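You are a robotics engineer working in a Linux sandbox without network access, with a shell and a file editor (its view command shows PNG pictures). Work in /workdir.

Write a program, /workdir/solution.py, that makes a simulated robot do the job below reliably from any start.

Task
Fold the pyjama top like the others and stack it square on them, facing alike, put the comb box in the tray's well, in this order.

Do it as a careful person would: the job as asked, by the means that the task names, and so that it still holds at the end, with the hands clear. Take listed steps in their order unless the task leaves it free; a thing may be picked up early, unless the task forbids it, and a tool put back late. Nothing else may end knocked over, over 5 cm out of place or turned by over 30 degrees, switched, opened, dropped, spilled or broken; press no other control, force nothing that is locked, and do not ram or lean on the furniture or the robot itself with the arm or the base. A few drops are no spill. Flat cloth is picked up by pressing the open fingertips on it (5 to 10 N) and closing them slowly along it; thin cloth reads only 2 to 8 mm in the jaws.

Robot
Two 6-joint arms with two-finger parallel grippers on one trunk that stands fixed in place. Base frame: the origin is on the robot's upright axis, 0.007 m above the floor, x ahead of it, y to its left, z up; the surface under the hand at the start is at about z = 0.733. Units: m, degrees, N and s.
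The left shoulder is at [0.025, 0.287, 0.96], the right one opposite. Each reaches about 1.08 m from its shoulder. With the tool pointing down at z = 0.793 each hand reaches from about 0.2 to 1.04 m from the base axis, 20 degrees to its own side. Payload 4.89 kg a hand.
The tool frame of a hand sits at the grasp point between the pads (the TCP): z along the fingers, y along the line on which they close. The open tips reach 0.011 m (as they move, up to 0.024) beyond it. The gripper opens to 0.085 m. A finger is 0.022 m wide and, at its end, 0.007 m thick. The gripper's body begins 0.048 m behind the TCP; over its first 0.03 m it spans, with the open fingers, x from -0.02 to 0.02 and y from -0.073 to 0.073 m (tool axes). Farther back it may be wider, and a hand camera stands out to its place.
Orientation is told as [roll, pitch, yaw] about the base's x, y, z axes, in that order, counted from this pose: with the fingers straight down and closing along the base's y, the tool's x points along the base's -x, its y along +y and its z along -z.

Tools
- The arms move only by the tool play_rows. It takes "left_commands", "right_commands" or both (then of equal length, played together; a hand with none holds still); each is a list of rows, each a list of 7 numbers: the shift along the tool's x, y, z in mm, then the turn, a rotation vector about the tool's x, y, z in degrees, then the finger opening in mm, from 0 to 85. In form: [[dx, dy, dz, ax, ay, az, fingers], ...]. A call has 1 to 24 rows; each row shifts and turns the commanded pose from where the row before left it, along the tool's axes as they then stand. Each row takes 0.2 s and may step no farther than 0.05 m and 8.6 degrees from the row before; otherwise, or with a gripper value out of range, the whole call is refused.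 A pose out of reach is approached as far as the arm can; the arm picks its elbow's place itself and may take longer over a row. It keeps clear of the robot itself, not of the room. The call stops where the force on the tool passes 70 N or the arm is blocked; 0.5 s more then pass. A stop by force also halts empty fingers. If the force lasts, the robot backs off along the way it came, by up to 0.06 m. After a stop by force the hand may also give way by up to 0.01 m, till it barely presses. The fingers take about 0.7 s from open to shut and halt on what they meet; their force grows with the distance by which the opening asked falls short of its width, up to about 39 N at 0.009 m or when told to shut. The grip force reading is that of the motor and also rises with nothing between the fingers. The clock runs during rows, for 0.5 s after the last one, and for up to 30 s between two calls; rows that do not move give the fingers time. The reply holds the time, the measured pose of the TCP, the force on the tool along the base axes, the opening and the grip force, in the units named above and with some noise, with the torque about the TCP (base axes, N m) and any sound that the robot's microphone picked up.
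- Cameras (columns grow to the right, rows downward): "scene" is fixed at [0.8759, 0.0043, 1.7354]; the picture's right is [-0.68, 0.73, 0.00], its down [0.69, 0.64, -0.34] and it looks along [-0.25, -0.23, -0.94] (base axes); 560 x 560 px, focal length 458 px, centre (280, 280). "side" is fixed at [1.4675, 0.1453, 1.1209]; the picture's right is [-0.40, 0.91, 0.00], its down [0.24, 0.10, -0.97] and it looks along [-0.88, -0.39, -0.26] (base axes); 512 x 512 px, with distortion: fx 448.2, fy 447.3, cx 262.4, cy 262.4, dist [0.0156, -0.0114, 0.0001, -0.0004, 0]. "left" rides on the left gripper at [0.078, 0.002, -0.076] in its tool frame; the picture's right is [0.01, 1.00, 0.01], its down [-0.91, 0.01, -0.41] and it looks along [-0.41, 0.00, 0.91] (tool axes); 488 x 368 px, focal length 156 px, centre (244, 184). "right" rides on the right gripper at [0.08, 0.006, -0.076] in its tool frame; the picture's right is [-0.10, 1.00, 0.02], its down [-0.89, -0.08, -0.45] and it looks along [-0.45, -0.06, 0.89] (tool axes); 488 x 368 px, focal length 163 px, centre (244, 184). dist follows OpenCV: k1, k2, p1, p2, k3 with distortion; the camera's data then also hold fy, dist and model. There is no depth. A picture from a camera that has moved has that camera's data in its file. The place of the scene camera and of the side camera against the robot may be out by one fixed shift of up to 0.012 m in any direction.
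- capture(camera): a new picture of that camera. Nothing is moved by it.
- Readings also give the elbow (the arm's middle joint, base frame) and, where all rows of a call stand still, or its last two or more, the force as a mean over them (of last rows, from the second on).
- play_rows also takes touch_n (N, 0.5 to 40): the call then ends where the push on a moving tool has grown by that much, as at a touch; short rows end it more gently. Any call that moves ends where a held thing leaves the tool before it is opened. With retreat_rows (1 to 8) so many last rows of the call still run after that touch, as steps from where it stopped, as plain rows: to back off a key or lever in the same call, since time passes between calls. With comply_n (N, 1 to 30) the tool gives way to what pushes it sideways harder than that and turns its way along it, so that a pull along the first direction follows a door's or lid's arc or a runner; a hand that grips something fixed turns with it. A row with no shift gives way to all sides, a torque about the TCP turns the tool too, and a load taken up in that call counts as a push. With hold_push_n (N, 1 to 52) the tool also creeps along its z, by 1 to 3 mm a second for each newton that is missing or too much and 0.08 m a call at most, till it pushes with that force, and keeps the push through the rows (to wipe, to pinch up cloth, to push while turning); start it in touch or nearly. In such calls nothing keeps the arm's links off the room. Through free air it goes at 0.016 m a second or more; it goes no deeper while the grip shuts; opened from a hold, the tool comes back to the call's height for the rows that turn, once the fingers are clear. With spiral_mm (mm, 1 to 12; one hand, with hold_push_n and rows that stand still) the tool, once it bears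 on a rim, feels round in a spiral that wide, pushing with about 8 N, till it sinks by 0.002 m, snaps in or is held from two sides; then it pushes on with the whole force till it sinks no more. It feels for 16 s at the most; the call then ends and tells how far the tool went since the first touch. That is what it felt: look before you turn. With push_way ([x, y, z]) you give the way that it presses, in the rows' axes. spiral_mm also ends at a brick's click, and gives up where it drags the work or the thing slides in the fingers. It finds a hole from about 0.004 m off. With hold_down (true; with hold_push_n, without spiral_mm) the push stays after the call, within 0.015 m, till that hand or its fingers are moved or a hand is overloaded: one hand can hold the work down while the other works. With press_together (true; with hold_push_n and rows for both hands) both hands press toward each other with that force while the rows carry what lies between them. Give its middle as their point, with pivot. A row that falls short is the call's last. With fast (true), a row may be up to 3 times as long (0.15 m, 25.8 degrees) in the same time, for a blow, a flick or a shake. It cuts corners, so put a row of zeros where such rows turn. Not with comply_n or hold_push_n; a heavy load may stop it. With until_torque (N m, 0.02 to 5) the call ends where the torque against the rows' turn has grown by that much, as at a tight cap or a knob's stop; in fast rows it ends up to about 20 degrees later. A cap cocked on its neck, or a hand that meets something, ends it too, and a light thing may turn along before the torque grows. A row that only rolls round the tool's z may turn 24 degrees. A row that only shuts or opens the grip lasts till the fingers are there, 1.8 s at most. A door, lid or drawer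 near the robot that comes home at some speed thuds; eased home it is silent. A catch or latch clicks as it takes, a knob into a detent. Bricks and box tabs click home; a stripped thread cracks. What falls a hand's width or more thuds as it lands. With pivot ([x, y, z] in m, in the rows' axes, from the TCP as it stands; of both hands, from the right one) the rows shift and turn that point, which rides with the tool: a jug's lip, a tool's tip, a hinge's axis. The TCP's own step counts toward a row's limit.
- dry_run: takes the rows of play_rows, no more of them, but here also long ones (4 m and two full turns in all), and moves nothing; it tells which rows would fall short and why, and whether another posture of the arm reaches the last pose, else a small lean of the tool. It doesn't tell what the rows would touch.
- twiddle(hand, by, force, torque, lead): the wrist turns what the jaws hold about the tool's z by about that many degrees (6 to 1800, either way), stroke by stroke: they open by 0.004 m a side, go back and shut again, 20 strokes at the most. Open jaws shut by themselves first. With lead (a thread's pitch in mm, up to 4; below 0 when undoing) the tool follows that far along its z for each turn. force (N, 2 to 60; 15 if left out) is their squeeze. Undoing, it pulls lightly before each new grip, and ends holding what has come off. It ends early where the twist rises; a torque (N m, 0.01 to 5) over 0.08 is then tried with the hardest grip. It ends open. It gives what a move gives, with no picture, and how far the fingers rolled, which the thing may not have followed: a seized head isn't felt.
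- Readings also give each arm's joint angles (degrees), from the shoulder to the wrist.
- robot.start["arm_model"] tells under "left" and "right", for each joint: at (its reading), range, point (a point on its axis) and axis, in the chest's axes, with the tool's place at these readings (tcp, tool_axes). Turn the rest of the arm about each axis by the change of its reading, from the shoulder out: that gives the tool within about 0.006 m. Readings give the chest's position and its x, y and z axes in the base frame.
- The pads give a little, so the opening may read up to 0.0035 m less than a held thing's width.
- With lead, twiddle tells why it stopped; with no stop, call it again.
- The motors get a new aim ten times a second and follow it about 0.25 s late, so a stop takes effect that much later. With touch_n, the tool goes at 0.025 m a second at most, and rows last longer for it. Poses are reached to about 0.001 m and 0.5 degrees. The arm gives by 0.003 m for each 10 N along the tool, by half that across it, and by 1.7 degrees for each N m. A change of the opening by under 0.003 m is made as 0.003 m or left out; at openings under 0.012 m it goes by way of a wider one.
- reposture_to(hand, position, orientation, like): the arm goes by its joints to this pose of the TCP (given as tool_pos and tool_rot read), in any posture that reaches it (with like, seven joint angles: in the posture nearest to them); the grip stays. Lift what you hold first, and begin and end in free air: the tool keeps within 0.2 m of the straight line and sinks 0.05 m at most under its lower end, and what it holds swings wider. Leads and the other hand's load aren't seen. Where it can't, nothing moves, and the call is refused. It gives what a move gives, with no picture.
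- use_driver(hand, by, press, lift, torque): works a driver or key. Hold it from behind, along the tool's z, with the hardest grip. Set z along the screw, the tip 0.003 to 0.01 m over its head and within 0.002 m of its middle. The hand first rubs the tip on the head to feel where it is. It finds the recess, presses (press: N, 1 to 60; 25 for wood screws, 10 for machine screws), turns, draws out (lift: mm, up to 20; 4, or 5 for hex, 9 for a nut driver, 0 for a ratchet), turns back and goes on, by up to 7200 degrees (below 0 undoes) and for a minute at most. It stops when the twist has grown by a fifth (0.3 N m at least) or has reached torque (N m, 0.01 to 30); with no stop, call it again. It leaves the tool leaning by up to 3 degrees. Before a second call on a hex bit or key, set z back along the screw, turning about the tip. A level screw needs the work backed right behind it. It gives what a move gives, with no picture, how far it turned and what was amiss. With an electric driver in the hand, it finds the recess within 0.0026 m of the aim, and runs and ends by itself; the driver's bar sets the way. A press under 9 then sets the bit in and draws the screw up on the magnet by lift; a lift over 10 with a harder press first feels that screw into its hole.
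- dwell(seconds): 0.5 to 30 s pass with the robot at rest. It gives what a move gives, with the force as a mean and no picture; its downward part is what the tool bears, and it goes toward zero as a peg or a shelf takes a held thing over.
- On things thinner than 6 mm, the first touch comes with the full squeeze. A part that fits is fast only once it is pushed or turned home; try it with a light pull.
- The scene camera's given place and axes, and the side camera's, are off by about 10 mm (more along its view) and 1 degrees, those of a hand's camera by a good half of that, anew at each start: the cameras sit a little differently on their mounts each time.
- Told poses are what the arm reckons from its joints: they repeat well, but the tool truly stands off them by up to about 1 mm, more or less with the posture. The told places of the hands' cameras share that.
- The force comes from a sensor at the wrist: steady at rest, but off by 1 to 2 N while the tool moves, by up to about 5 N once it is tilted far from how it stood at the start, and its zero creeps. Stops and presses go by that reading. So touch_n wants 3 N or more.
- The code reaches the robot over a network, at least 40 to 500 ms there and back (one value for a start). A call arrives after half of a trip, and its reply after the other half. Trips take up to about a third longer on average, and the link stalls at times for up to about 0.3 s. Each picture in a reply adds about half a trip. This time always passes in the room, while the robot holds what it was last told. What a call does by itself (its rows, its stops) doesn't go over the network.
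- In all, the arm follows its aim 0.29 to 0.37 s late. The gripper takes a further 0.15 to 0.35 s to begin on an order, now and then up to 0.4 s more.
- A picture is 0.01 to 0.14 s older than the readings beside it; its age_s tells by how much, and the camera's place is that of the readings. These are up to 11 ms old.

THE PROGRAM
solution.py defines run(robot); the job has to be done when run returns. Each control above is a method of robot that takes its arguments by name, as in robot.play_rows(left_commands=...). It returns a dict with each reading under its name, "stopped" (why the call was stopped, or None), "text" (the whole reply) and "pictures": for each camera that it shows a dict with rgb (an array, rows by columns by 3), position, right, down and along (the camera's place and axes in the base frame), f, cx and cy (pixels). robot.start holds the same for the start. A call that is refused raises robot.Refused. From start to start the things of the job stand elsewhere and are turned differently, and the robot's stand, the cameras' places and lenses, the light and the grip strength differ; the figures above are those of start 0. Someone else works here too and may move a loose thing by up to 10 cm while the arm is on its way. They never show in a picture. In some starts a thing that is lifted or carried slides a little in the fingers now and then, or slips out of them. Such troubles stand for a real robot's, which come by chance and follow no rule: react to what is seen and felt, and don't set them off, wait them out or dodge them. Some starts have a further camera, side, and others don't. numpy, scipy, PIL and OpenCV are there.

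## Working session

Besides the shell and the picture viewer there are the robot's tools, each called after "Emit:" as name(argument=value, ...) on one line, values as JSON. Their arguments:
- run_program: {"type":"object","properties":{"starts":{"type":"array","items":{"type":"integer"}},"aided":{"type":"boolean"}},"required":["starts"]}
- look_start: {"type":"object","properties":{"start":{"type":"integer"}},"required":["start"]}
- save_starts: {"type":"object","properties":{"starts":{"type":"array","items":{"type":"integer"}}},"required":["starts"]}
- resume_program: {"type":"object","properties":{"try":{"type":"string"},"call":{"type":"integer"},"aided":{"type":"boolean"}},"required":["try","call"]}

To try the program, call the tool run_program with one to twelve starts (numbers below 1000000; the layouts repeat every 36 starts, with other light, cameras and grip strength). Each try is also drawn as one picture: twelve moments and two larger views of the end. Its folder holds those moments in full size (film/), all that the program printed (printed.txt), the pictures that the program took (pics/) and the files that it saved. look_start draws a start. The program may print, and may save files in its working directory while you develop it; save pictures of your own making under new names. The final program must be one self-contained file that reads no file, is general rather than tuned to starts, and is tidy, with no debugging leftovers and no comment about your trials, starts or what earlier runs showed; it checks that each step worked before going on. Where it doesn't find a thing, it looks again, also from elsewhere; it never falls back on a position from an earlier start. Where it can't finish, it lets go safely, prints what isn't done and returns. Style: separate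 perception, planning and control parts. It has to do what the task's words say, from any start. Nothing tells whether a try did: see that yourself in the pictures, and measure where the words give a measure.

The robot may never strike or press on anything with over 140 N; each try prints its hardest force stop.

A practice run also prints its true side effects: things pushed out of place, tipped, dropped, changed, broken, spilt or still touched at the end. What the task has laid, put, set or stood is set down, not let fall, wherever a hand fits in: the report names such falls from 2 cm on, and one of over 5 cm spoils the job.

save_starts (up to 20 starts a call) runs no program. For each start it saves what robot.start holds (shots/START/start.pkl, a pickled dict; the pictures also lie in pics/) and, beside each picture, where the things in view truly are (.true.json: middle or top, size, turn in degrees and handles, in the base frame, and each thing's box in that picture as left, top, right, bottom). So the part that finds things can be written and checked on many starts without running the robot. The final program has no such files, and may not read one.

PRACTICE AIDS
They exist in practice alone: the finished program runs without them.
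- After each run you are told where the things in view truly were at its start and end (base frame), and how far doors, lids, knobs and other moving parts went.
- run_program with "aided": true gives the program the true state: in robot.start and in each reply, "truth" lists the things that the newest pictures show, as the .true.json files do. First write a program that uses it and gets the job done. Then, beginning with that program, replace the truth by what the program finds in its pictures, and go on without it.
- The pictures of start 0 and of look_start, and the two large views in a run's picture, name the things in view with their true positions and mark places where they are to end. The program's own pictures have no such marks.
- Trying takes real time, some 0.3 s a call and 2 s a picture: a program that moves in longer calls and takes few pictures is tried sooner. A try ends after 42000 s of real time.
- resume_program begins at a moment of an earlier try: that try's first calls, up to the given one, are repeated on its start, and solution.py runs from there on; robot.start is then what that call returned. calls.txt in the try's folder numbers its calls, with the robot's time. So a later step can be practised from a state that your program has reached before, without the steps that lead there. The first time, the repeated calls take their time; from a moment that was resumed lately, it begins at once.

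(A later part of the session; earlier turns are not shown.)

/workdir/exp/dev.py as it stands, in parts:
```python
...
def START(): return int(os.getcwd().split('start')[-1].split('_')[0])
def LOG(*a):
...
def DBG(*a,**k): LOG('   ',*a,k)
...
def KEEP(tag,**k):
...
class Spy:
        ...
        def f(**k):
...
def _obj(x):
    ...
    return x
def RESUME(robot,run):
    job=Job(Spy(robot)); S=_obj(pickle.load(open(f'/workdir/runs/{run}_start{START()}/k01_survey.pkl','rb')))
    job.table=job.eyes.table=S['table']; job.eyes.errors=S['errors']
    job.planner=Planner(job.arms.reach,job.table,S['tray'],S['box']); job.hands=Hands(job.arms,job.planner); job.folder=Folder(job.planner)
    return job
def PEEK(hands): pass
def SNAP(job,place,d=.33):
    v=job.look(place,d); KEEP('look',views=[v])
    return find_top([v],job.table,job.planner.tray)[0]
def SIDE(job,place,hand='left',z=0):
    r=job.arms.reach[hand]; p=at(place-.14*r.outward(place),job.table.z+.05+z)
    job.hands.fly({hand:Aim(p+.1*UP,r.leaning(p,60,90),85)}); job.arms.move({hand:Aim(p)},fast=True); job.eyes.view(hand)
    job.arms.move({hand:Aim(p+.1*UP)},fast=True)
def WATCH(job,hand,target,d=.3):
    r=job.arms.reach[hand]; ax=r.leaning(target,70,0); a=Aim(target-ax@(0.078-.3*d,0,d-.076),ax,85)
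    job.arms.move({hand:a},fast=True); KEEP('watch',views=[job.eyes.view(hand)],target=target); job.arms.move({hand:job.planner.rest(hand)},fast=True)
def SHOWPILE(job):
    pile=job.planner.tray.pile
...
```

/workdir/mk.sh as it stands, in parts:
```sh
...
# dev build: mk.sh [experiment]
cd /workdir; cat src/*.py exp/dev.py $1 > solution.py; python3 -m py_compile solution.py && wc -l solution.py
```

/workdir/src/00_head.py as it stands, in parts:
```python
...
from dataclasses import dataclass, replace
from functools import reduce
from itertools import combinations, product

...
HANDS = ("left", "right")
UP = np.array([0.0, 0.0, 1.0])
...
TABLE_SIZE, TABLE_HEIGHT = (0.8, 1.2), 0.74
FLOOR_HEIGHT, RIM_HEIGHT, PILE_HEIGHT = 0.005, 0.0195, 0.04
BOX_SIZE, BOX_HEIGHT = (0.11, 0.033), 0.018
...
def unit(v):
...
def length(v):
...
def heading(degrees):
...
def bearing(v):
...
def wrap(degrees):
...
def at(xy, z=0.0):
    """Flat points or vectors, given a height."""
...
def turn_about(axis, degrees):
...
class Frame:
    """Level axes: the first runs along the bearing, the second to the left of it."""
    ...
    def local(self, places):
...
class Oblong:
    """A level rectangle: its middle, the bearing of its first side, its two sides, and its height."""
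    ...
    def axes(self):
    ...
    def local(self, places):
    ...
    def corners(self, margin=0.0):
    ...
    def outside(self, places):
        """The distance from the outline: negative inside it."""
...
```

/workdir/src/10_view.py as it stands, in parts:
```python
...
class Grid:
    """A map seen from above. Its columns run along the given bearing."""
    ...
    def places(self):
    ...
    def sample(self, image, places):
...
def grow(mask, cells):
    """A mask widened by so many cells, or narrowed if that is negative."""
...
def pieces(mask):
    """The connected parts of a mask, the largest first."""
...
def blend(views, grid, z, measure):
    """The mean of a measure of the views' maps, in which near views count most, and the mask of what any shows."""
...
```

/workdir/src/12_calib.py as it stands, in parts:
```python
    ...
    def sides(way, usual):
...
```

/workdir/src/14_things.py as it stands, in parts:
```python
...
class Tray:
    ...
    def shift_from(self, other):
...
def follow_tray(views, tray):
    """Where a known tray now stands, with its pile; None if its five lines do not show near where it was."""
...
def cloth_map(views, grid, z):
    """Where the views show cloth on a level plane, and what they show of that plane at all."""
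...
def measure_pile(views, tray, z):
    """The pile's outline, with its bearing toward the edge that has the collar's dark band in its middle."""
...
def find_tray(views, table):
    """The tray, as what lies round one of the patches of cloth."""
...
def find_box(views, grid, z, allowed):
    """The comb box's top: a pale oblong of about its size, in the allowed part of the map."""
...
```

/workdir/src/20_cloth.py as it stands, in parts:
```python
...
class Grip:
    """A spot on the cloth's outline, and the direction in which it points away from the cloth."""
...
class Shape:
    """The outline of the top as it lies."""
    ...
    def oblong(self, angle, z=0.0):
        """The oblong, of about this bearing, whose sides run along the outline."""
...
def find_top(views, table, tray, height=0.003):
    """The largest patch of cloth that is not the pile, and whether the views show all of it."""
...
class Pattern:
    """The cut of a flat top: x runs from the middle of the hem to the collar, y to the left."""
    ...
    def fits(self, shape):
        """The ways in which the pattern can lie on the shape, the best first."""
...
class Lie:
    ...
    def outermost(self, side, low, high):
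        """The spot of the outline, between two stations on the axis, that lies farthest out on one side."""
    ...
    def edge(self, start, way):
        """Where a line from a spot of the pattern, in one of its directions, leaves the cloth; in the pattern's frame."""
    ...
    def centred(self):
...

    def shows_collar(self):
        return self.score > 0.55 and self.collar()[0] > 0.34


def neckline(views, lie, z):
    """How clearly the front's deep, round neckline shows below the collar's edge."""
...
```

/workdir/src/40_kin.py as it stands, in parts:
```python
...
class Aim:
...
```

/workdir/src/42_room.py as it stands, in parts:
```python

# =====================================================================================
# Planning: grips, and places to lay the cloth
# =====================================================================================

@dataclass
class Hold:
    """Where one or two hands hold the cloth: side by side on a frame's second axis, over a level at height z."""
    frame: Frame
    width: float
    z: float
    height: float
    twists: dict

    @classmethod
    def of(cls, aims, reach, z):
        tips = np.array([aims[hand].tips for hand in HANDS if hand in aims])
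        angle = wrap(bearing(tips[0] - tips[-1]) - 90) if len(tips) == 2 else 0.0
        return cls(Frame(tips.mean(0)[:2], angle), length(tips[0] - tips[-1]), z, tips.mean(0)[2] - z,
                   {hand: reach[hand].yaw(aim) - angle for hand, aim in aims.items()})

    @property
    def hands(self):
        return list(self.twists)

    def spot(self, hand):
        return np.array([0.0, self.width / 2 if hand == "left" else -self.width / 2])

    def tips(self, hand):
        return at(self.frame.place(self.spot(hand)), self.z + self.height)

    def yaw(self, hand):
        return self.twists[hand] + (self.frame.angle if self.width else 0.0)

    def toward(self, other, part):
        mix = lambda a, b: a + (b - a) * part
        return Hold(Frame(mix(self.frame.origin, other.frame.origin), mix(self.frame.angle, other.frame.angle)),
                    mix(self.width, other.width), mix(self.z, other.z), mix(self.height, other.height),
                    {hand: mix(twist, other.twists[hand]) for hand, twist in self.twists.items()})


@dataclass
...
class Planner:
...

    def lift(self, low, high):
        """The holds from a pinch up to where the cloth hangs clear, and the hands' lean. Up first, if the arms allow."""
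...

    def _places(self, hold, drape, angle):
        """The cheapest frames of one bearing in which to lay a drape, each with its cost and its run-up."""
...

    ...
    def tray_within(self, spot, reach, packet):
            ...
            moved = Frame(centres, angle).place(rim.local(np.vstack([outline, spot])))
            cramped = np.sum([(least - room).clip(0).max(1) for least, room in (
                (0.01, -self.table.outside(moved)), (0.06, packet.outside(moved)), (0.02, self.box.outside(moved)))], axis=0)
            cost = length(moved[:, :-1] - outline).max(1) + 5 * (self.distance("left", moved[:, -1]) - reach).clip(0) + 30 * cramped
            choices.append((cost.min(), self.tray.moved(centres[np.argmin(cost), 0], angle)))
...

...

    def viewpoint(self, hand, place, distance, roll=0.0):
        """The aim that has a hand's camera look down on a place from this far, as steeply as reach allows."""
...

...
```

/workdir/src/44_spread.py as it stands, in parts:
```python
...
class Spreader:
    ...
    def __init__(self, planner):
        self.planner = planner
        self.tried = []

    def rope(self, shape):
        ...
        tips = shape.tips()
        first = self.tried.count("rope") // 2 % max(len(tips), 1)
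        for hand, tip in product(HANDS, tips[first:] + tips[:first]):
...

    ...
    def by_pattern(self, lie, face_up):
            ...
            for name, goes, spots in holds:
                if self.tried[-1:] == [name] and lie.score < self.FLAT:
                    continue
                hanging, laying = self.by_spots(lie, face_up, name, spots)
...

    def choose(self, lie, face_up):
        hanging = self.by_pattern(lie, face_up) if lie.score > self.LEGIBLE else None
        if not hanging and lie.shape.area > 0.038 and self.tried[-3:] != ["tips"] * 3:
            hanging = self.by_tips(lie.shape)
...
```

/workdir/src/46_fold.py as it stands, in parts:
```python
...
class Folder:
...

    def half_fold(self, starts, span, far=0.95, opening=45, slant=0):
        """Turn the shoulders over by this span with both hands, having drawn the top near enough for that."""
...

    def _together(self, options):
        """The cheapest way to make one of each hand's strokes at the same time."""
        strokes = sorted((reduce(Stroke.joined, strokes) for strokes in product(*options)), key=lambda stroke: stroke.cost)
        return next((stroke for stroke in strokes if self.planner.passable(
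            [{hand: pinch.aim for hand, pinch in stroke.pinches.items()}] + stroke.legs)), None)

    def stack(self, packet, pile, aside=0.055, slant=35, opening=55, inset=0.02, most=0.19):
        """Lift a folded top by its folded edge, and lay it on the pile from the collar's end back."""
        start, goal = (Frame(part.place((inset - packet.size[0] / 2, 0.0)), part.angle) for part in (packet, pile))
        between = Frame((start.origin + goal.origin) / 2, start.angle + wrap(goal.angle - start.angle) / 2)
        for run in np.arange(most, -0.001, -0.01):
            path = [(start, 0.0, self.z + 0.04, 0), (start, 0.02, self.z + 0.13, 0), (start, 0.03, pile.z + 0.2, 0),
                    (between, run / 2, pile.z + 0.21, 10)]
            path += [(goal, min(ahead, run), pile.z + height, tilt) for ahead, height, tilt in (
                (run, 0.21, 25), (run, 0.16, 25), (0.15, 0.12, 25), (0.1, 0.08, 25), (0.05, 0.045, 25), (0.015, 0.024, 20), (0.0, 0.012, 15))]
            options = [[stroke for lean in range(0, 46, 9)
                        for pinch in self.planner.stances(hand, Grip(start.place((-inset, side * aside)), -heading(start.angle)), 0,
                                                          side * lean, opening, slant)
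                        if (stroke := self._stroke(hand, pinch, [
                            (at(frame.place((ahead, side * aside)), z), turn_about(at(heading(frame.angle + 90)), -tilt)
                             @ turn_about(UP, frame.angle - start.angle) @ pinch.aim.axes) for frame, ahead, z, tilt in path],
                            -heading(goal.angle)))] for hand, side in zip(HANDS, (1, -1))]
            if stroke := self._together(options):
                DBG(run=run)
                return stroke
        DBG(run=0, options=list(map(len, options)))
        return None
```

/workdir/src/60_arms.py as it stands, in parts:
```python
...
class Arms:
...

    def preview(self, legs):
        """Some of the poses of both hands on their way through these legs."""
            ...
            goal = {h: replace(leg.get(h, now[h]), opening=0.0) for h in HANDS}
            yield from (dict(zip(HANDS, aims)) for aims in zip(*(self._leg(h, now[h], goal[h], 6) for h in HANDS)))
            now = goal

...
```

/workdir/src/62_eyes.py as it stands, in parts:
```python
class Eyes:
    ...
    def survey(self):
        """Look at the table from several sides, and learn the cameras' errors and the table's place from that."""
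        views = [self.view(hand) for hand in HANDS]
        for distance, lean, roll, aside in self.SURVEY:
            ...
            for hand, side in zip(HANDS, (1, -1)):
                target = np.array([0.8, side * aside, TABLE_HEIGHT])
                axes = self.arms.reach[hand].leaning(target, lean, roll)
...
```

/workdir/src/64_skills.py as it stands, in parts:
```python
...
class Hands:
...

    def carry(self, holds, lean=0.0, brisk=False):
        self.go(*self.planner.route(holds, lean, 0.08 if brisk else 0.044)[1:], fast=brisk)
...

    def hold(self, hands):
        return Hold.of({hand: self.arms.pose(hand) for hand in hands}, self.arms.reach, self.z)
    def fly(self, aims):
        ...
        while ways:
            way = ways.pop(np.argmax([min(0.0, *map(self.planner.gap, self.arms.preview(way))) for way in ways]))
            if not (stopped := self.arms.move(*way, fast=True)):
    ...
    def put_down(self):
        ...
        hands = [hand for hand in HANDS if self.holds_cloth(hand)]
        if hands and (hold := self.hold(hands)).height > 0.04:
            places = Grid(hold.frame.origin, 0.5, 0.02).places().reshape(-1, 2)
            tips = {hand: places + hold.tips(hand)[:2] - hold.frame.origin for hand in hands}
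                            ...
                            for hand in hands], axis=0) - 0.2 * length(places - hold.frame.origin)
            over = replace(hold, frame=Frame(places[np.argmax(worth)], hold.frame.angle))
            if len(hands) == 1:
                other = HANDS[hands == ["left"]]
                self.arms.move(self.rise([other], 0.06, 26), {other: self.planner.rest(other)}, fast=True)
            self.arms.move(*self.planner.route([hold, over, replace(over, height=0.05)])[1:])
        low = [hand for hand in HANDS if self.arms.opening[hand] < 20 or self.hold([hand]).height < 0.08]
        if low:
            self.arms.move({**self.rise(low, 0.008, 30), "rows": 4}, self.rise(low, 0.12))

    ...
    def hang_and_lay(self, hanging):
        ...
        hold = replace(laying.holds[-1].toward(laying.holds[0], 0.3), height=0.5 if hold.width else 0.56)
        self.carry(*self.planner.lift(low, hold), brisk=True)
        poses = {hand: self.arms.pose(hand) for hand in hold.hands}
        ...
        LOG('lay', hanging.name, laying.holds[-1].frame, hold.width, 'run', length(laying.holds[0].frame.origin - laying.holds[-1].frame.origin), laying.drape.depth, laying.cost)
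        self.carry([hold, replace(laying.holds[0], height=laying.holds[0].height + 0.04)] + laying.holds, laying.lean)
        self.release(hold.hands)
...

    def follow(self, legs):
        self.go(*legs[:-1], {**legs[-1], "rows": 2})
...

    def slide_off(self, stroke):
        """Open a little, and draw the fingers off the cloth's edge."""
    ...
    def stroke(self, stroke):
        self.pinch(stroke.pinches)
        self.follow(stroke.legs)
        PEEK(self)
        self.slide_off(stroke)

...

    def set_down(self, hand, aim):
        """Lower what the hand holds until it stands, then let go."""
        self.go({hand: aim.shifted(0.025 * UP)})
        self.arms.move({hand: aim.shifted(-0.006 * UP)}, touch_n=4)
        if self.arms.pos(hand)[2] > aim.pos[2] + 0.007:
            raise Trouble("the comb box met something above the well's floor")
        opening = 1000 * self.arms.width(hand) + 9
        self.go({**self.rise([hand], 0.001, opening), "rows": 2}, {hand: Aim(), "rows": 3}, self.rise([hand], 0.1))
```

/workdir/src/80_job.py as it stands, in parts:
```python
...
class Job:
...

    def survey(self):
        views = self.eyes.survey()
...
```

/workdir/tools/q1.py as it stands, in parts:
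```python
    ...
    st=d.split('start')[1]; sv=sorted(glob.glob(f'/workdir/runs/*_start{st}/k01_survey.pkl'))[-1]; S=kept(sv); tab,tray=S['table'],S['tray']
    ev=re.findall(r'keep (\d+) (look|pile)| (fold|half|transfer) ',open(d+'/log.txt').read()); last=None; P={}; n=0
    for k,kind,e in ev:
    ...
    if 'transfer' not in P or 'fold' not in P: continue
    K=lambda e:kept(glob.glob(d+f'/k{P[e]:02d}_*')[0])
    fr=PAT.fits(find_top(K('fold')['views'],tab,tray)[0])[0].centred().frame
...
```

View /workdir/view/a.png

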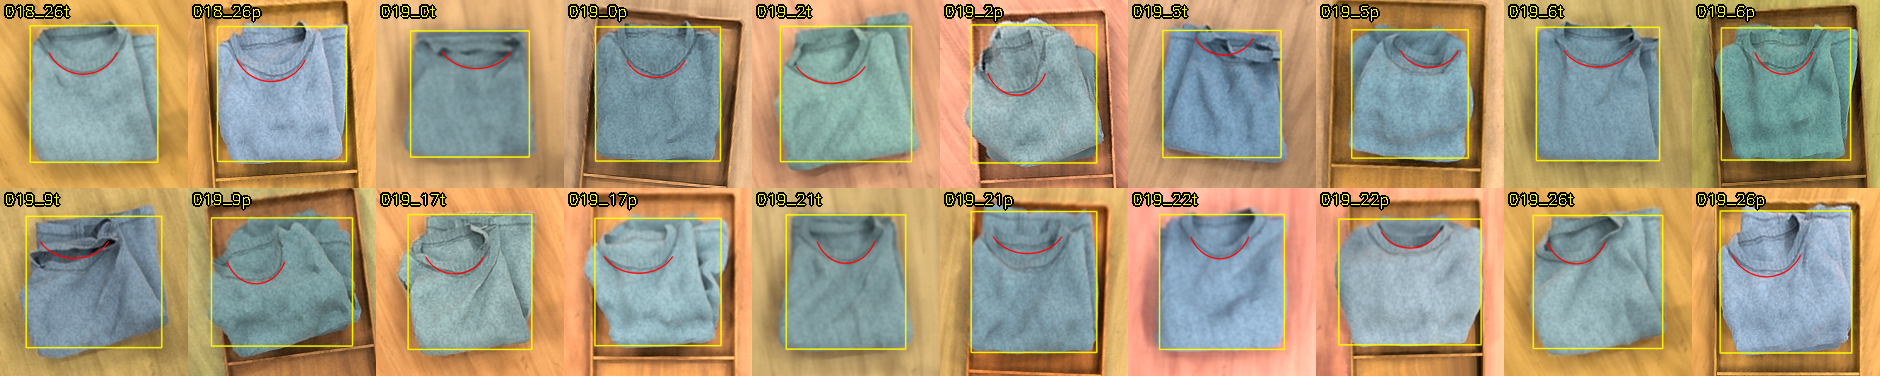

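```bash
cd /workdir/tools && python3 - <<'E'
from ed import *
between('src/20_cloth.py','def neckline(',None,'''def neckline(views, collar, z, doubt=0.0):
    """How clearly the front's deep, round neckline shows behind the frame at the collar's edge, and how far to its left."""
    grid = Grid(collar.origin, 0.28, 0.001, collar.angle)
    shade = blend(views, grid, z, _bands)[0]
    shifts = lambda most: np.linspace(-most, most, 1 + 2 * round(most / 0.003))
    arcs = np.array(list(product(shifts(doubt), shifts(0.024 + doubt / 2), np.arange(0.038, 0.066, 0.003), (0.044, 0.05, 0.056))))
    marks = -grid.sample(shade, collar.place(arcs[:, None, :2] + arcs[:, None, 2:] * heading(np.linspace(115, 245, 27))))
    clarity = np.percentile(marks, 30, axis=1)
    return clarity.max(), arcs[np.argmax(clarity), 1]


def find_stacked(views, pile):
    """The outline of the pile with what lies on it."""
    grid = Grid(pile.centre, 0.44, 0.002, pile.angle)
    blobs = pieces(grow(grow(cloth_map(views, grid, pile.z + PACKET_HEIGHT)[0], -2), 2))
    return Shape(grid, ndimage.binary_fill_holes(blobs[0])) if blobs else None


def flaws(views, shape, packet, pile):
    """The ways in which a folded top differs from those of the pile, each as a share of what is allowed."""
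    beyond = packet.outside(shape.outline)
    clarity, aside = neckline(views, Frame(packet.place((packet.size[0] / 2 - 0.01, 0.0)), packet.angle), packet.z + 0.012, 0.027)
    found = {"a part sticks out": beyond.max() / 0.014,
            "it is not square": -beyond.min() / 0.024,
            "its size is wrong": np.abs(packet.size - pile.size - (0.006, 0.0)).max() / 0.022,
            "its collar is off the middle": abs(aside) / 0.021,
            "its collar does not show": 0.012 / max(clarity, 0.003)}
    DBG(size=packet.size, flaws=np.round(list(found.values()), 2), aside=aside)
    return found
''')
sub('src/00_head.py','FLOOR_HEIGHT, RIM_HEIGHT, PILE_HEIGHT = 0.005, 0.0195, 0.04','FLOOR_HEIGHT, RIM_HEIGHT, PILE_HEIGHT, PACKET_HEIGHT = 0.005, 0.0195, 0.04, 0.016')
sub('src/20_cloth.py','''    def shows_collar(self):''','''    def sides(self):
        """How far the cloth reaches to the left and to the right of the axis, from the hem to the shoulders."""
        return np.array([[self.edge((x, 0.0), (0, side))[1] * side for x in np.arange(0.02, 0.32, 0.01)] for side in (1, -1)])

    def shows_collar(self):''')

# planner
between('src/42_room.py','    def lift(','    def _places(','''    def lifts(self, low, high):
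        """Routes from a pinch up to where the cloth hangs clear, beginning with those that go up first."""
        for (early, late), lean in product(((0, 0.4), (0.3, 0.8), (0.6, 1.0)), (0.0, 32.0)):
            between = [replace(low.toward(high, part), height=height) for part, height in ((early, 0.2), (late, 0.42))]
            yield self.route([low, *between, high], lean, 0.08)[1:]

''')
sub('src/42_room.py','''            cramped = np.sum([(least - room).clip(0).max(1) for least, room in (
                (0.01, -self.table.outside(moved)), (0.06, packet.outside(moved)), (0.02, self.box.outside(moved)))], axis=0)
''','''            rooms = [-self.table.outside(moved) - 0.01, packet.outside(moved) - 0.06, (self.box or packet).outside(moved) - 0.02]
            cramped = -np.min(rooms, axis=(0, 2)).clip(None, 0)
''')
sub('src/42_room.py','''    def viewpoint(''','''    def box_route(self, hand, take, put):
        """The legs that carry the box to the well: low and round the pile, or high where it has to pass over it."""
        well = self.tray.well
        beside = take.shifted(at(-well.local(take.tips)[0] * heading(well.angle)))
        way = np.vstack([np.linspace(a.tips, b.tips) for a, b in ((take, beside), (beside, put))])
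        if self.tray.rim.outside(beside.tips) > 0 and self.tray.pile.outside(way).min() > 0.045 and self.passable([{hand: beside}]):
            return [{hand: self.above(hand, aim, 0.036)} for aim in (take, Aim.tips_at(beside.tips, put.axes), put)]
        return [{hand: self.above(hand, aim, 0.12)} for aim in (take, put)]

    def viewpoint(''')

# spreader
sub('src/44_spread.py','''        self.tried = []
''','''        self.tried, self.failed = [], []
''')
sub('src/44_spread.py','''                if self.tried[-1:] == [name] and lie.score < self.FLAT:
                    continue''','''                if self.failed.count(name) > 1 or (self.tried[-1:] == [name] and lie.score < self.FLAT):
                    continue''')
sub('src/44_spread.py','''        first = self.tried.count("rope") // 2 % max(len(tips), 1)''','''        first = (self.tried.count("rope") // 2 + len(self.failed)) % max(len(tips), 1)''')
sub('src/44_spread.py','''and self.tried[-3:] != ["tips"] * 3:''','''and self.tried[-3:] != ["tips"] * 3 and len(self.failed) < 3:''')

# folder
between('src/46_fold.py','    def half_fold(','    def _together(','''    def half_fold(self, starts, ends):
        """Turn the shoulders over onto the hem with both hands, having drawn the top near enough for that."""
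        way = unit((ends - starts).sum(0))
        drag = next((drag for drag in np.arange(0, 0.16, 0.01) if max(map(self.planner.distance, HANDS, ends - drag * way)) < 0.95), 0.16)
        options = [[self._turn_over(hand, pinch, start, end, 0.016, 25, drag, 0.022) for lean in range(0, 46, 9)
                    for pinch in self.planner.stances(hand, Grip(start, -way), 0, side * lean, 42)]
                   for hand, side, start, end in zip(HANDS, (1, -1), starts, ends)]
        DBG(drag=drag, options=list(map(len, options)))
        return self._together(options)

''')
between('src/46_fold.py','    def _together(',None,'''    def _together(self, options):
        """The cheapest way to make one of each hand's strokes at the same time."""
        strokes = sorted((left.joined(right) for left, right in product(*options) if left and right), key=lambda stroke: stroke.cost)
        return next((stroke for stroke in strokes if self.planner.passable(
            [{hand: pinch.aim for hand, pinch in stroke.pinches.items()}] + stroke.legs)), None)

    def tray_for(self, packet):
        """Where the tray has to stand for both hands to reach over the pile."""
        tray = self.planner.tray
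        spot = lambda run: tray.pile.place((run + self.INSET - packet.size[0] / 2, self.ASIDE))
        if self.planner.distance("left", spot(0.14)) < self.STRETCH:
            return tray
        return self.planner.tray_within(spot(0.17), self.STRETCH, packet)

    def _carries(self, hand, start, path):
        """One hand's strokes along a path of the folded edge: each step a frame, a distance ahead of it, a height and a tilt."""
        side = 1 if hand == "left" else -1
        grip = Grip(start.place((-self.INSET, side * self.ASIDE)), -heading(start.angle))
        for lean in range(0, 46, 9):
            for pinch in self.planner.stances(hand, grip, 0, side * lean, 55, 35):
                poses = [(at(frame.place((ahead, side * self.ASIDE)), z), turn_about(at(heading(frame.angle + 90)), -tilt)
                          @ turn_about(UP, frame.angle - start.angle) @ pinch.aim.axes) for frame, ahead, z, tilt in path]
                yield self._stroke(hand, pinch, poses, -heading(path[-1][0].angle))

    def stack(self, packet, pile):
        """Lift a folded top by its folded edge, and lay it on the pile from the collar's end back."""
        start, goal = (Frame(part.place((self.INSET - packet.size[0] / 2, 0.0)), part.angle) for part in (packet, pile))
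        between = Frame((start.origin + goal.origin) / 2, start.angle + wrap(goal.angle - start.angle) / 2)
        for run in np.arange(0.19, 0.08, -0.01):
            path = [(start, 0.0, self.z + 0.04, 0), (start, 0.02, self.z + 0.13, 0), (start, 0.03, pile.z + 0.2, 0),
                    (between, run / 2, pile.z + 0.21, 10)]
            path += [(goal, min(ahead, run), pile.z + height, tilt) for ahead, height, tilt in self.DESCENT]
            if stroke := self._together([self._carries(hand, start, path) for hand in HANDS]):
                DBG(run=run)
                return stroke
        return None
''')
sub('src/46_fold.py','''hold it

''','''hold it
    INSET, ASIDE = 0.02, 0.055  # where they hold a folded top: in from its folded edge, and out from its middle
    STRETCH = 1.08  # how far a hand reaches with it
    DESCENT = ((0.19, 0.21, 25), (0.19, 0.16, 25), (0.15, 0.12, 25), (0.1, 0.08, 25), (0.05, 0.045, 25),
               (0.015, 0.024, 20), (0.0, 0.012, 15))

''')
sub('src/00_head.py','from functools import reduce\n','')

# arms
sub('src/60_arms.py','''    def preview(self, legs):''','''    def preview(self, legs, count):''')
sub('src/60_arms.py','goal[h], 6) for h','goal[h], count) for h')
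# skills
between('src/64_skills.py','    def carry(','    def hold(','''    def carry(self, legs, **options):
        self.go(*legs, **options)
        if not all(self.holds_cloth(hand) for hand in HANDS if hand in legs[-1]):
            raise Trouble("the cloth slipped out")

    def tightness(self, legs, count=6):
        """How much closer than they may the arms come on their way through these legs."""
        return -min(0.0, *map(self.planner.gap, self.arms.preview(legs, count)))

''')
sub('src/64_skills.py','ways.pop(np.argmax([min(0.0, *map(self.planner.gap, self.arms.preview(way))) for way in ways]))','ways.pop(np.argmin([self.tightness(way) for way in ways]))')
sub('src/64_skills.py','self.carry(*self.planner.lift(low, hold), brisk=True)','self.carry(min(self.planner.lifts(low, hold), key=lambda legs: self.tightness(legs, 2)), fast=True)')
sub('src/64_skills.py','''        self.carry([hold, replace(laying.holds[0], height=laying.holds[0].height + 0.04)] + laying.holds, laying.lean)''','''        over = replace(laying.holds[0], height=laying.holds[0].height + 0.04)
        self.carry(self.planner.route([hold, over] + laying.holds, laying.lean)[1:])''')
between('src/64_skills.py','    def follow(','    def slide_off(','')
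sub('src/64_skills.py','''        self.follow(stroke.legs)
        PEEK(self)
''','''        self.carry(stroke.legs[:-1] + [{**stroke.legs[-1], "rows": 2}])
''')
sub('src/64_skills.py','''        if hands and (hold := self.hold(hands)).height > 0.04:
''','''        if hands and ((hold := self.hold(hands)).height > 0.04 or self.planner.room(hold.frame.origin) < 0):
''')
sub('src/64_skills.py','''places = Grid(hold.frame.origin, 0.5, 0.02)''','''places = Grid(hold.frame.origin, 0.8, 0.02)''')
sub('src/64_skills.py','''            over = replace(hold, frame=Frame(places[np.argmax(worth)], hold.frame.angle))
''','''            raised = replace(hold, height=max(hold.height, 0.4 * (self.planner.tray.rim.outside(hold.frame.origin) < 0.08)))
            over = replace(raised, frame=Frame(places[np.argmax(worth)], hold.frame.angle))
''')
sub('src/64_skills.py','route([hold, over, replace(over, height=0.05)])','route([hold, raised, over, replace(over, height=0.04)])')
between('src/64_skills.py','    def set_down(',None,'''    def set_down(self, hand, aim):
        """Lower what the hand holds until it stands, and tell whether that is at the aim's height."""
        self.go({hand: aim.shifted(0.025 * UP)})
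        self.arms.move({hand: aim.shifted(-0.006 * UP)}, touch_n=4)
        return self.arms.pos(hand)[2] < aim.pos[2] + 0.009

    def move_box(self, hand, box, take, put):
        """Carry the box to the well and stand it there; if it meets something on the way down, take it back."""
        self.grasp(hand, take, box)
        route = self.planner.box_route(hand, replace(take, opening=None), put)
        self.go(*route)
        if not self.holds_box(hand, box):
            raise Trouble("the comb box slipped out")
        if not self.set_down(hand, put):
            self.go(*route[::-1])
            self.set_down(hand, take)
        opening = 1000 * self.arms.width(hand) + 9
        self.go({**self.rise([hand], 0.001, opening), "rows": 2}, {hand: Aim(), "rows": 3}, self.rise([hand], 0.12))
''')
sub('src/64_skills.py','''            self.arms.move({**self.rise(low, 0.008, 30), "rows": 4}, self.rise(low, 0.12))''','''            opening = min(85.0, 1000 * max(map(self.arms.width, low)) + 24)
            self.arms.move({**self.rise(low, 0.006, opening), "rows": 4}, self.rise(low, 0.12))''')
between('src/62_eyes.py','    def survey(','        views = [self.view','''    def survey(self, ahead):
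        """Look at the table so far ahead from several sides, and learn the cameras' errors and the table's place from that."""
        self.table = None
''')
sub('src/62_eyes.py','np.array([0.8, side * aside','np.array([ahead, side * aside')
open('/workdir/src/80_job.py','w').write('''

# =====================================================================================
# The job
# =====================================================================================

class Scout:
    """Finds the things with the hands' cameras, and keeps the planner's picture of them fresh."""

    def __init__(self, arms):
        self.eyes = Eyes(arms)
        for ahead in (0.8, 0.9, 0.72):
            views = self.eyes.survey(ahead)
            self.table = self.eyes.table
            if tray := find_tray(views, self.table):
                break
        else:
            raise Trouble("the tray is not to be seen")
        self.planner = Planner(arms.reach, self.table, tray)
        self.hands = Hands(arms, self.planner)
        self.planner.box = self._box(views, self.table.centre, 1.0)
        self.top_place = (find_top(views, self.table, tray)[0] or self.table).centre
        KEEP('survey', views=views, table=self.table, tray=tray, box=self.planner.box, errors=self.eyes.errors)

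    def look(self, hand, place, distance, roll=0.0):
        self.hands.fly({hand: self.planner.viewpoint(hand, place, distance, roll)})
        return self.eyes.view(hand)

    def top(self, distance=0.45, height=0.003):
        """The outline of the top on the table, and the views that show it."""
        views = []
        for hand, distance, roll in (("left", distance, 0), ("left", 0.53, 0), ("left", 0.53, 60), ("right", 0.53, 0)):
            views.append(self.look(hand, self.top_place, distance, roll))
            shape, whole = find_top(views, self.table, self.planner.tray, height)
            self.top_place = (shape or self.table).centre
            if whole:
                break
        KEEP('look', views=views)
        return shape, views

    def face_up(self, lie):
        views = [self.look("left", lie.frame.place((0.32, 0.0)), 0.24)]
        clarity = neckline(views, Frame(lie.frame.place(lie.collar()), lie.frame.angle), self.table.z + 0.004)[0]
        KEEP('neck', views=views, frame=lie.frame, clarity=clarity)
        return bool(clarity > 0.025)

    def tray(self):
        """The tray as it now stands, and the views that show it."""
        for distance, roll in ((0.38, 0), (0.5, 0), (0.38, 0), (0.5, 60), (0.38, 0)):
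            old = self.planner.tray
            views = [self.look("right", old.rim.centre, distance, roll)]
            tray = follow_tray(views, old)
            KEEP('tray', views=views, tray=tray)
            self.planner.tray = tray or old
            if tray and tray.shift_from(old) < 0.012:
                return tray, views
        raise Trouble("the tray is not to be seen")

    def pile(self):
        tray, views = self.tray()
        tray.pile = measure_pile(views, tray, tray.pile.z) or tray.pile
        return tray.pile

    def _box(self, views, place, within):
        grid = Grid(self.table.centre, self.table.size - 0.01, 0.001, self.table.angle)
        allowed = (length(grid.places() - place) < within) & (self.planner.tray.pile.outside(grid.places()) > 0.005)
        box = find_box(views, grid, self.table.z, allowed)
        if box and self.planner.tray.rim.outside(box.centre) < 0:
            return find_box(views, grid, self.table.z + FLOOR_HEIGHT, allowed)
        return box

    def box_below(self, hand):
        """The comb box, as a hand that hovers over it sees it."""
        views = [self.eyes.view(hand)]
        box = self._box(views, self.planner.box.centre, 0.2)
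        KEEP('box', views=views, box=box)
        return box

    def box(self):
        """The comb box from near by: sought where it was last seen, then all over the table."""
        table, last = self.table, self.planner.box
        spots = [(last.centre, 0.25), (last.centre, 0.45)] if last else []
        spots += [(table.place((ahead, aside)), 0.45) for ahead in (-0.2, 0.05) for aside in (-0.4, 0.0, 0.4)]
        for place, distance in spots:
            for _ in range(3):
                views = [self.look("right", place, distance)]
                box = self._box(views, place, 1.2 * distance)
                KEEP('box', views=views, box=box)
                if not box:
                    break
                if distance < 0.3 and length(box.centre - place) < 0.05:
                    self.planner.box = box
                    return box
                place, distance = box.centre, 0.25
        raise Trouble("the comb box is not to be seen")


class Job:
    """The steps of the job. Each looks first, and looks again to see that it worked."""

    def __init__(self, robot):
        self.scout = Scout(Arms(robot))
        self.hands, self.planner = self.scout.hands, self.scout.planner
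        self.pattern, self.folder = Pattern(), Folder(self.planner)
        self.home = None

    def recover(self, trouble):
        print(f"Trying again: {trouble}.")
        LOG('TROUBLE', trouble)
        self.hands.put_down()

    def top(self, *how):
        shape, views = self.scout.top(*how)
        if not shape:
            raise Trouble("the top is not on the table")
        return shape, views

    def spread(self):
        """Hang the top up and lay it out until it lies smooth, face down, with its collar toward the robot."""
        spreader, face_up = Spreader(self.planner), None
        for _ in range(20):
            lie = self.pattern.fits(self.top()[0])[0]
            LOG('expected', face_up)
            face_up = self.scout.face_up(lie) if lie.shows_collar() else face_up
            LOG('area', lie.shape.area, 'score', lie.score, 'face up', face_up, lie.frame)
            if spreader.tried[-1:] == ["last"] and not spreader.failed and lie.score > 0.85 and lie.shows_collar() and not face_up:
                return lie.centred()
            hanging = spreader.choose(lie, face_up)
            if not hanging:
                raise Trouble("the top is out of reach")
            try:
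                laying = self.hands.hang_and_lay(hanging)
                self.scout.top_place = laying.holds[-1].frame.place((laying.drape.depth / 2, 0.0))
                face_up, spreader.failed = laying.drape.face_up, []
            except Trouble as trouble:
                self.recover(trouble)
                face_up, spreader.failed = None, spreader.failed + [hanging.name]
        raise Trouble("the top would not lie flat")

    def fold(self, lie, plans, height):
        """Make the first of these folds, each from one spot of the pattern to another, that is within reach."""
        for start, end in plans:
            if stroke := self.folder.fold(*lie.frame.place([start, end]), height):
                LOG('fold', list(stroke.pinches), start, np.array(end), stroke.cost)
                self.hands.stroke(stroke)
                self.scout.top_place = lie.frame.place((0.28, 0.0))
                return replace(lie, shape=self.top(0.35, 0.005)[0])
        raise Trouble("a fold is out of reach")

    def fold_sides(self, lie, width):
        """Turn each side in, then its sleeve, and its hem's corner if that stayed behind."""
        for side in (1, -1):
            seams = [lie.edge((station, 0.0), (0, side)) for station in np.arange(0.08, 0.15, 0.015)]
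            lie = self.fold(lie, [(seam, (seam[0], side * width - seam[1])) for seam in seams], 0.012)
            lie = self.fold(lie, [(lie.outermost(side, 0.16, 0.33), (0.265, side * (width - 0.205)))], 0.016)
            corner = lie.outermost(side, -0.05, 0.1)
            if side * corner[1] > width / 2 + 0.015:
                lie = self.fold(lie, [(corner, (corner[0] / 2, side * (width - Pattern.HEM[1])))], 0.012)
        beyond = lie.sides() - width / 2
        LOG('strip', beyond.min(1), beyond.max(1))
        if beyond.min() < -0.018 or beyond.max() > 0.024:
            raise Trouble("the top's sides are not straight")
        return lie

    def fold_in_half(self, lie, leniency):
        """Turn the shoulders over onto the hem. Gives the outline of the folded top, if it is neat."""
        hem, collar = lie.edge((0.1, 0.0), (-1, 0)), lie.collar()
        middle = np.mean([lie.edge((collar[0] - 0.05, 0.0), (0, side))[1] for side in (1, -1)])
        starts = np.array([lie.edge((0.3, middle + aside), (1, 0)) for aside in (-0.056, 0.056)])
        ends = starts * (-1, 1) + (hem[0] + starts[:, 0].mean(), 0.0)
        LOG('half', hem, collar, starts.ravel())
        stroke = self.folder.half_fold(lie.frame.place(starts), lie.frame.place(ends))
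        if not stroke:
            raise Trouble("a fold is out of reach")
        self.hands.stroke(stroke)
        self.scout.top_place = np.mean([aim.tips[:2] for aim in stroke.legs[-1].values()], axis=0) - 0.08 * stroke.off
        return self.packet(bearing(stroke.off), leniency)

    def packet(self, angle, leniency):
        shape, views = self.top(0.33, PACKET_HEIGHT)
        packet = shape.oblong(angle, self.planner.table.z + PACKET_HEIGHT)
        if not packet:
            raise Trouble("the folded top has no straight sides")
        flaw, share = max(flaws(views, shape, packet, self.planner.tray.pile).items(), key=lambda item: item[1])
        if share > leniency:
            raise Trouble(f"the top is badly folded: {flaw}")
        return packet

    def slide_tray(self, goal):
        for _ in range(4):
            if self.planner.tray.shift_from(goal) < 0.015:
                return
            if not (aims := self.planner.tray_aims("right", goal)):
                break
            try:
                self.hands.slide("right", *aims)
                self.planner.tray = goal
            except Trouble as trouble:
                self.recover(trouble)
            self.scout.tray()
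        raise Trouble("the tray would not slide")

    def return_tray(self):
        if self.home:
            self.scout.tray()
            self.slide_tray(self.home)
            self.home = None

    def stack(self, packet):
        """Lay the folded top on the pile, having drawn the tray nearer if both hands do not reach over it."""
        self.scout.pile()
        if self.folder.tray_for(packet) is not self.planner.tray:
            self.home = self.planner.tray
            self.scout.box()
            self.slide_tray(self.folder.tray_for(packet))
            self.scout.pile()
        packet, pile = self.packet(packet.angle, 2.0), self.planner.tray.pile
        LOG('transfer', packet, pile)
        if not (stroke := self.folder.stack(packet, pile)):
            raise Trouble("the pile is out of reach")
        self.hands.stroke(stroke)

    def stack_flaw(self):
        """The worst flaw of the top on the pile, and its share of what is allowed."""
        tray, views = self.scout.tray()
        KEEP('pile', views=views, pile=tray.pile)
        shape = find_stacked(views, tray.pile)
        packet = shape and shape.oblong(tray.pile.angle, tray.pile.z + PACKET_HEIGHT)
        if not packet:
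            return "it has no straight sides", np.inf
        found = flaws(views, shape, packet, tray.pile)
        found["it lies askew"] = np.abs(tray.pile.outside(packet.corners())).max() / 0.025
        LOG('askew', found["it lies askew"], tray.pile.local(packet.centre), packet.angle - tray.pile.angle)
        return max(found.items(), key=lambda item: item[1])

    def fold_and_stack(self):
        for leniency in (0.9, 1.0, 1.1, 1.3, 1.6):
            try:
                self.return_tray()
                width = self.scout.pile().size[1] - 0.014
                self.stack(self.fold_in_half(self.fold_sides(self.spread(), width), leniency))
                break
            except Trouble as trouble:
                self.recover(trouble)
        else:
            raise Trouble("all tries failed")
        flaw, share = self.stack_flaw()
        self.return_tray()
        if share > 1:
            print(f"The top is on the pile, but not neatly: {flaw}.")

    def take_box(self, box, hand, play):
        """Hover over the box, see that it is still there, and carry it to the well."""
        if not (aims := self.planner.box_aims(hand, box)):
            raise Trouble("the comb box is out of reach")
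        take = replace(aims[0], opening=1000 * box.size[1] + play)
        self.hands.fly({hand: self.planner.above(hand, take, 0.11)})
        seen = self.scout.box_below(hand)
        LOG('hover', box, seen)
        if not seen or length(seen.centre - box.centre) > 0.006 or abs(wrap(2 * (seen.angle - box.angle))) > 10:
            raise Trouble("the comb box has been moved")
        self.hands.move_box(hand, box, take, aims[1])
        self.planner.box = replace(box, centre=self.planner.tray.well.centre, angle=self.planner.tray.well.angle + 90)

    def put_box(self):
        for play in (22, 22, 22, 12, 22, 12, 22, 12, None):
            tray, box = self.scout.tray()[0], self.scout.box()
            LOG('box', box, tray.well.outside(box.corners()).max())
            if tray.well.outside(box.corners()).max() < 0.0:
                return
            try:
                if play:
                    self.take_box(box, "right", play)
            except Trouble as trouble:
                self.recover(trouble)
        raise Trouble("all tries failed")


def run(robot):
    undone = ["the pyjama top is not folded and stacked", "the comb box is not in the well"]
    job = None
    try:
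        job = Job(robot)
        for step in (job.fold_and_stack, job.put_box):
            step()
            undone.pop(0)
    except (Trouble, robot.Refused) as trouble:
        print(f"Not done: {', and '.join(undone)} ({trouble}).")
        if job:
            job.hands.put_down()
''')
between('exp/dev.py','def RESUME(',None,'''def RESUME(robot,run):
    S=_obj(pickle.load(open(f'/workdir/runs/{run}_start{START()}/k01_survey.pkl','rb'))); A=Arms(Spy(robot))
    sc=object.__new__(Scout); sc.eyes=Eyes(A); sc.table=sc.eyes.table=S['table']; sc.eyes.errors=S['errors']
    sc.planner=Planner(A.reach,sc.table,S['tray'],S['box']); sc.hands=Hands(A,sc.planner); sc.top_place=np.array([.8,.15])
    job=object.__new__(Job); job.scout=sc; job.hands,job.planner=sc.hands,sc.planner; job.pattern,job.folder=Pattern(),Folder(sc.planner); job.home=None
    return job
def WATCH(job,hand,target,d=.3):
    r=job.hands.arms.reach[hand]; ax=r.leaning(target,70,0); a=Aim(target-ax@(0.078-.3*d,0,d-.076),ax,85)
    job.hands.arms.move({hand:a},fast=True); KEEP('watch',views=[job.scout.eyes.view(hand)],target=target); job.hands.arms.move({hand:job.planner.rest(hand)},fast=True)
def KEPT(run,name):
    import glob; return _obj(pickle.load(open(glob.glob(f'/workdir/runs/{run}_start{START()}/{name}_*.pkl')[0],'rb')))
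_run=run
def run(robot):
    try: _run(Spy(robot))
    except Exception as e:
        import traceback; LOG(traceback.format_exc()); print('CRASH',repr(e))
''')
E
cat > f6.py <<'E'
from lay36 import *
lib.DBG=lib.LOG=lambda *a,**k:None; lib.PEEK=lambda h:None
def one(i):
    tab,tray,box=layout(i); R=Fake(); arms=Arms(R); P=Planner(arms.reach,tab,tray,box); H=Hands(arms,P); F=Folder(P); t=time.time(); D={}
    lib.DBG=lambda *a,**k:D.update(k)
    hold=Hold(Frame(np.zeros(2),0),.23,tab.z,0,{'left':-90,'right':90}); d=Spreader._drapes('last',(Pattern.SHOULDER,Pattern.SHOULDER*(1,-1)),True)
    L=P.lay(hold,d)
    fr=L.holds[-1].frame; f=Frame(fr.place((.32,0)),fr.angle+180); o='%s %d '%(fr.origin.round(2),fr.angle)
    h=F.half_fold(f.place([(.372,-.056),(.372,.056)]),f.place([(0,-.056),(0,.056)])); pk=Oblong(f.place((.09+D['drag'],0)),fr.angle,np.array([.19,.165]))
    H.stroke(h)
    g=F.tray_for(pk); a=P.tray_aims('right',g)
    if g is not tray: H.slide('right',*a)
    P.tray=g; s=F.stack(pk,g.pile); H.stroke(s); P.tray=tray
    a=P.box_aims('right',box); r=P.box_route('right',*a); H.fly({'right':P.above('right',a[0],.11)}); H.go({'right':a[0]},*r,{'right':a[1]})
    return f"{i} run {D['run']:.2f} {(g.rim.centre-tray.rim.centre).round(2)} {g.rim.angle-tray.rim.angle:.0f} box {len(r)} {a[0].axes[2,2]:.2f} {time.time()-t:.1f} {R.bad[:1] or ''}"
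from multiprocessing import Pool
print(*Pool().map(one,eval(sys.argv[1])),sep='\n')
E
python3 f6.py 'range(36)'
```

```text
0 run 0.18 [-0.04  0.01] 0 box 3 -1.00 2.3 
1 run 0.19 [-0.06  0.02] 0 box 3 -1.00 1.8 
2 run 0.18 [-0.09  0.08] 5 box 3 -1.00 2.2 
3 run 0.18 [-0.09  0.06] 5 box 3 -1.00 2.0 
4 run 0.17 [0. 0.] 0 box 3 -1.00 2.1 
5 run 0.18 [-0.07  0.05] 0 box 3 -1.00 1.7 
6 run 0.19 [0. 0.] 0 box 3 -1.00 1.2 
7 run 0.17 [0. 0.] 0 box 3 -1.00 1.9 
8 run 0.19 [0. 0.] 0 box 3 -1.00 1.5 
9 run 0.18 [-0.08  0.06] 0 box 3 -1.00 2.0 
10 run 0.18 [0. 0.] 0 box 3 -1.00 1.3 
11 run 0.19 [-0.12  0.11] 0 box 3 -1.00 1.7 
12 run 0.19 [0. 0.] 0 box 3 -1.00 1.3 
13 run 0.18 [-0.03  0.02] 0 box 3 -0.98 2.0 
14 run 0.16 [0. 0.] 0 box 3 -1.00 2.5 
15 run 0.18 [-0.06  0.06] 0 box 3 -1.00 1.9 
16 run 0.19 [-0.06  0.08] 0 box 3 -1.00 1.4 
17 run 0.19 [-0.06  0.03] 0 box 3 -0.94 1.8 
18 run 0.19 [0. 0.] 0 box 3 -1.00 1.6 
19 run 0.18 [-0.04  0.03] 5 box 3 -1.00 2.2 
20 run 0.19 [0. 0.] 0 box 3 -1.00 1.3 
21 run 0.19 [0. 0.] 0 box 3 -1.00 1.5 
22 run 0.18 [-0.1   0.05] 0 box 3 -1.00 2.2 
23 run 0.18 [0. 0.] 0 box 3 -1.00 2.1 
24 run 0.18 [-0.05  0.06] 0 box 3 -1.00 2.3 
25 run 0.18 [-0.02  0.02] 0 box 3 -1.00 2.8 
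26 run 0.19 [0. 0.] 0 box 3 -1.00 1.0 
27 run 0.18 [-0.06  0.06] 0 box 3 -1.00 1.6 
28 run 0.19 [0. 0.] 0 box 3 -1.00 1.0 
29 run 0.19 [0. 0.] 0 box 3 -1.00 1.2 
30 run 0.17 [0. 0.] 0 box 3 -1.00 2.1 
31 run 0.19 [0. 0.] 0 box 3 -0.98 1.4 
32 run 0.19 [0. 0.] 0 box 3 -1.00 1.5 
33 run 0.19 [0. 0.] 0 box 3 -1.00 1.5 
34 run 0.19 [0. 0.] 0 box 3 -0.98 1.5 
35 run 0.19 [0. 0.] 0 box 3 -1.00 1.1 
```

```bash
cd /workdir/tools && cat > q2.py <<'E'
from lib import *
import lib,re,types
lib.DBG=lambda *a,**k:None
PAT=Pattern()
for d in rundirs('019_*'):
    S=kept(d+'/k01_survey.pkl'); tab,tray=S['table'],S['tray']
    ev=re.findall(r'keep (\d+) (look|pile)| (fold|half|transfer) ',open(d+'/log.txt').read()); last=None; P={}; n=0
    for k,kind,e in ev:
        if kind=='look': last=int(k)
        if e and e not in P: P[e]=last
    if 'half' not in P: continue
    K=lambda e:kept(glob.glob(d+f'/k{P[e]:02d}_*')[0])
    lie=PAT.fits(find_top(K('fold')['views'],tab,tray)[0])[0].centred(); b=replace(lie,shape=find_top(K('half')['views'],tab,tray,.005)[0]).sides()-.08
    o=''
    if 'transfer' in P:
        v=K('transfer')['views']; s=find_top(v,tab,tray,.016)[0]; t=time.time(); o=np.array(list(flaws(v,s,s.oblong(lie.frame.angle+180,tab.z+.016),tray.pile).values())),round(time.time()-t,2)
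    print(d[-2:],b.min(1),b.max(1),o)
for d in rundirs('017_*'):
    S=kept(d+'/k01_survey.pkl'); sc=object.__new__(Scout); sc.table=S['table']; sc.planner=types.SimpleNamespace(tray=S['tray']); t=time.time(); b=sc._box(S['views'],sc.table.centre,1.); o=f"{b is not None} {time.time()-t:.1f}"
    for f in sorted(glob.glob(d+'/k*_box.pkl')+glob.glob(d+'/k*_done.pkl')):
        k=kept(f); t=[x for x in k['truth'] if x['name']=='comb box'][0]; b=sc._box(k['views'],np.array(t['centre'][:2]),.25)
        o+=f" | {f[-8:-4]} "+(f"{(1000*(b.centre-t['centre'][:2])).round(1)} {wrap(2*(b.angle-t['yaw']))/2:.0f}" if b else 'None')+(f" in {S['tray'].well.outside(b.corners()).max():.3f}" if b and 'done' in f else '')
    print(d[-2:],o)
E
python3 q2.py
```

```text
t0 [-0.008 -0.002] [0.006 0.008] (array([0.623, 0.337, 0.716, 0.446, 0.377]), 0.08)
t2 [ 0.    -0.004] [0.012 0.01 ] (array([1.273, 0.856, 0.238, 1.042, 0.292]), 0.05)
t5 [-0.011 -0.013] [0.009 0.011] (array([0.562, 0.534, 0.655, 0.149, 0.493]), 0.05)
t6 [-0.005 -0.002] [0.008 0.002] (array([0.401, 0.639, 0.54 , 0.149, 0.282]), 0.08)
t7 [-0.005 -0.008] [0.009 0.007] 
t9 [-0.001  0.001] [0.006 0.01 ] (array([0.976, 0.883, 0.731, 1.637, 0.101]), 0.08)
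17 [-0.008 -0.011] [-0.003 -0.005] (array([0.97 , 0.992, 0.502, 0.893, 0.187]), 0.08)
21 [-0.011 -0.005] [0.013 0.007] (array([0.676, 0.624, 0.331, 0.   , 0.32 ]), 0.08)
22 [-0.012 -0.001] [0.011 0.01 ] (array([0.417, 0.491, 0.332, 0.   , 0.29 ]), 0.08)
26 [-0.006 -0.006] [0.011 0.009] (array([0.681, 0.857, 0.731, 1.488, 0.22 ]), 0.08)
28 [-0.008 -0.012] [0.01  0.001] 
t0 True 2.2 | _box [-0.5 -0.3] 0 | _box [-0.5 -5.4] 1 | done [-1.   1.1] 0 in -0.020
t2 True 2.2 | _box [-0.1 -1.3] -1 | _box [ 0.2 -2.4] -1 | done [ 0.8 -2. ] -0 in -0.018
t5 True 2.3 | _box [ 0.5 -0.7] -1 | _box [-1.4 -7.6] -4
t6 True 2.0 | _box [-0.1 -1.7] 0 | _box None | done [ 0.5 -0.5] -1 in -0.011
t7 True 2.2 | _box [ 0.2 -1. ] 0 | _box [-0. -7.] 2
t9 True 2.2 | _box [-0.8 -0.1] -0 | _box [-1.2 -8.6] -5 | done [0. 2.] -0 in -0.016
11 True 1.7 | _box [0.5 1. ] -0
17 True 1.8 | _box [ 0.4 -0.2] -1 | _box [0.7 0.2] -1 | done [-1.3  0.2] 1 in -0.018
21 True 2.2 | _box [0.1 0.9] -0 | _box [-0.4 -2.4] -2 | done [-0.6 -0.2] -0 in -0.010
22 True 2.1 | _box [ 1. -1.] 0 | _box None | done [-0.3  0.8] 1 in -0.010
26 True 2.0 | _box [-0.3 -0.8] -1 | _box [ 0.9 -3. ] -2 | done [ 0.4 -0.8] 1 in -0.010
28 True 2.3 | _box [ 7.5 -6.6] 1 | _box None | done [-0.5 -0.3] -0 in -0.015
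```

```bash
cd /workdir/tools && python3 - <<'E'
from lib import *
ims=[];lab=[]
for n in(6,22,28,9):
    f=sorted(glob.glob(f'/workdir/runs/017_start{n}/k*_box.pkl'))[1]; v=kept(f)['views'][0]
    ims.append(bgr(v.rgb*(.6+.4*v.free[...,None]))[::2,::2].copy()); lab.append(f"{n} {v.wood}")
cv2.imwrite('../view/a.png',mont(ims,4,None,lab))
E
```

```text
(no output)
```

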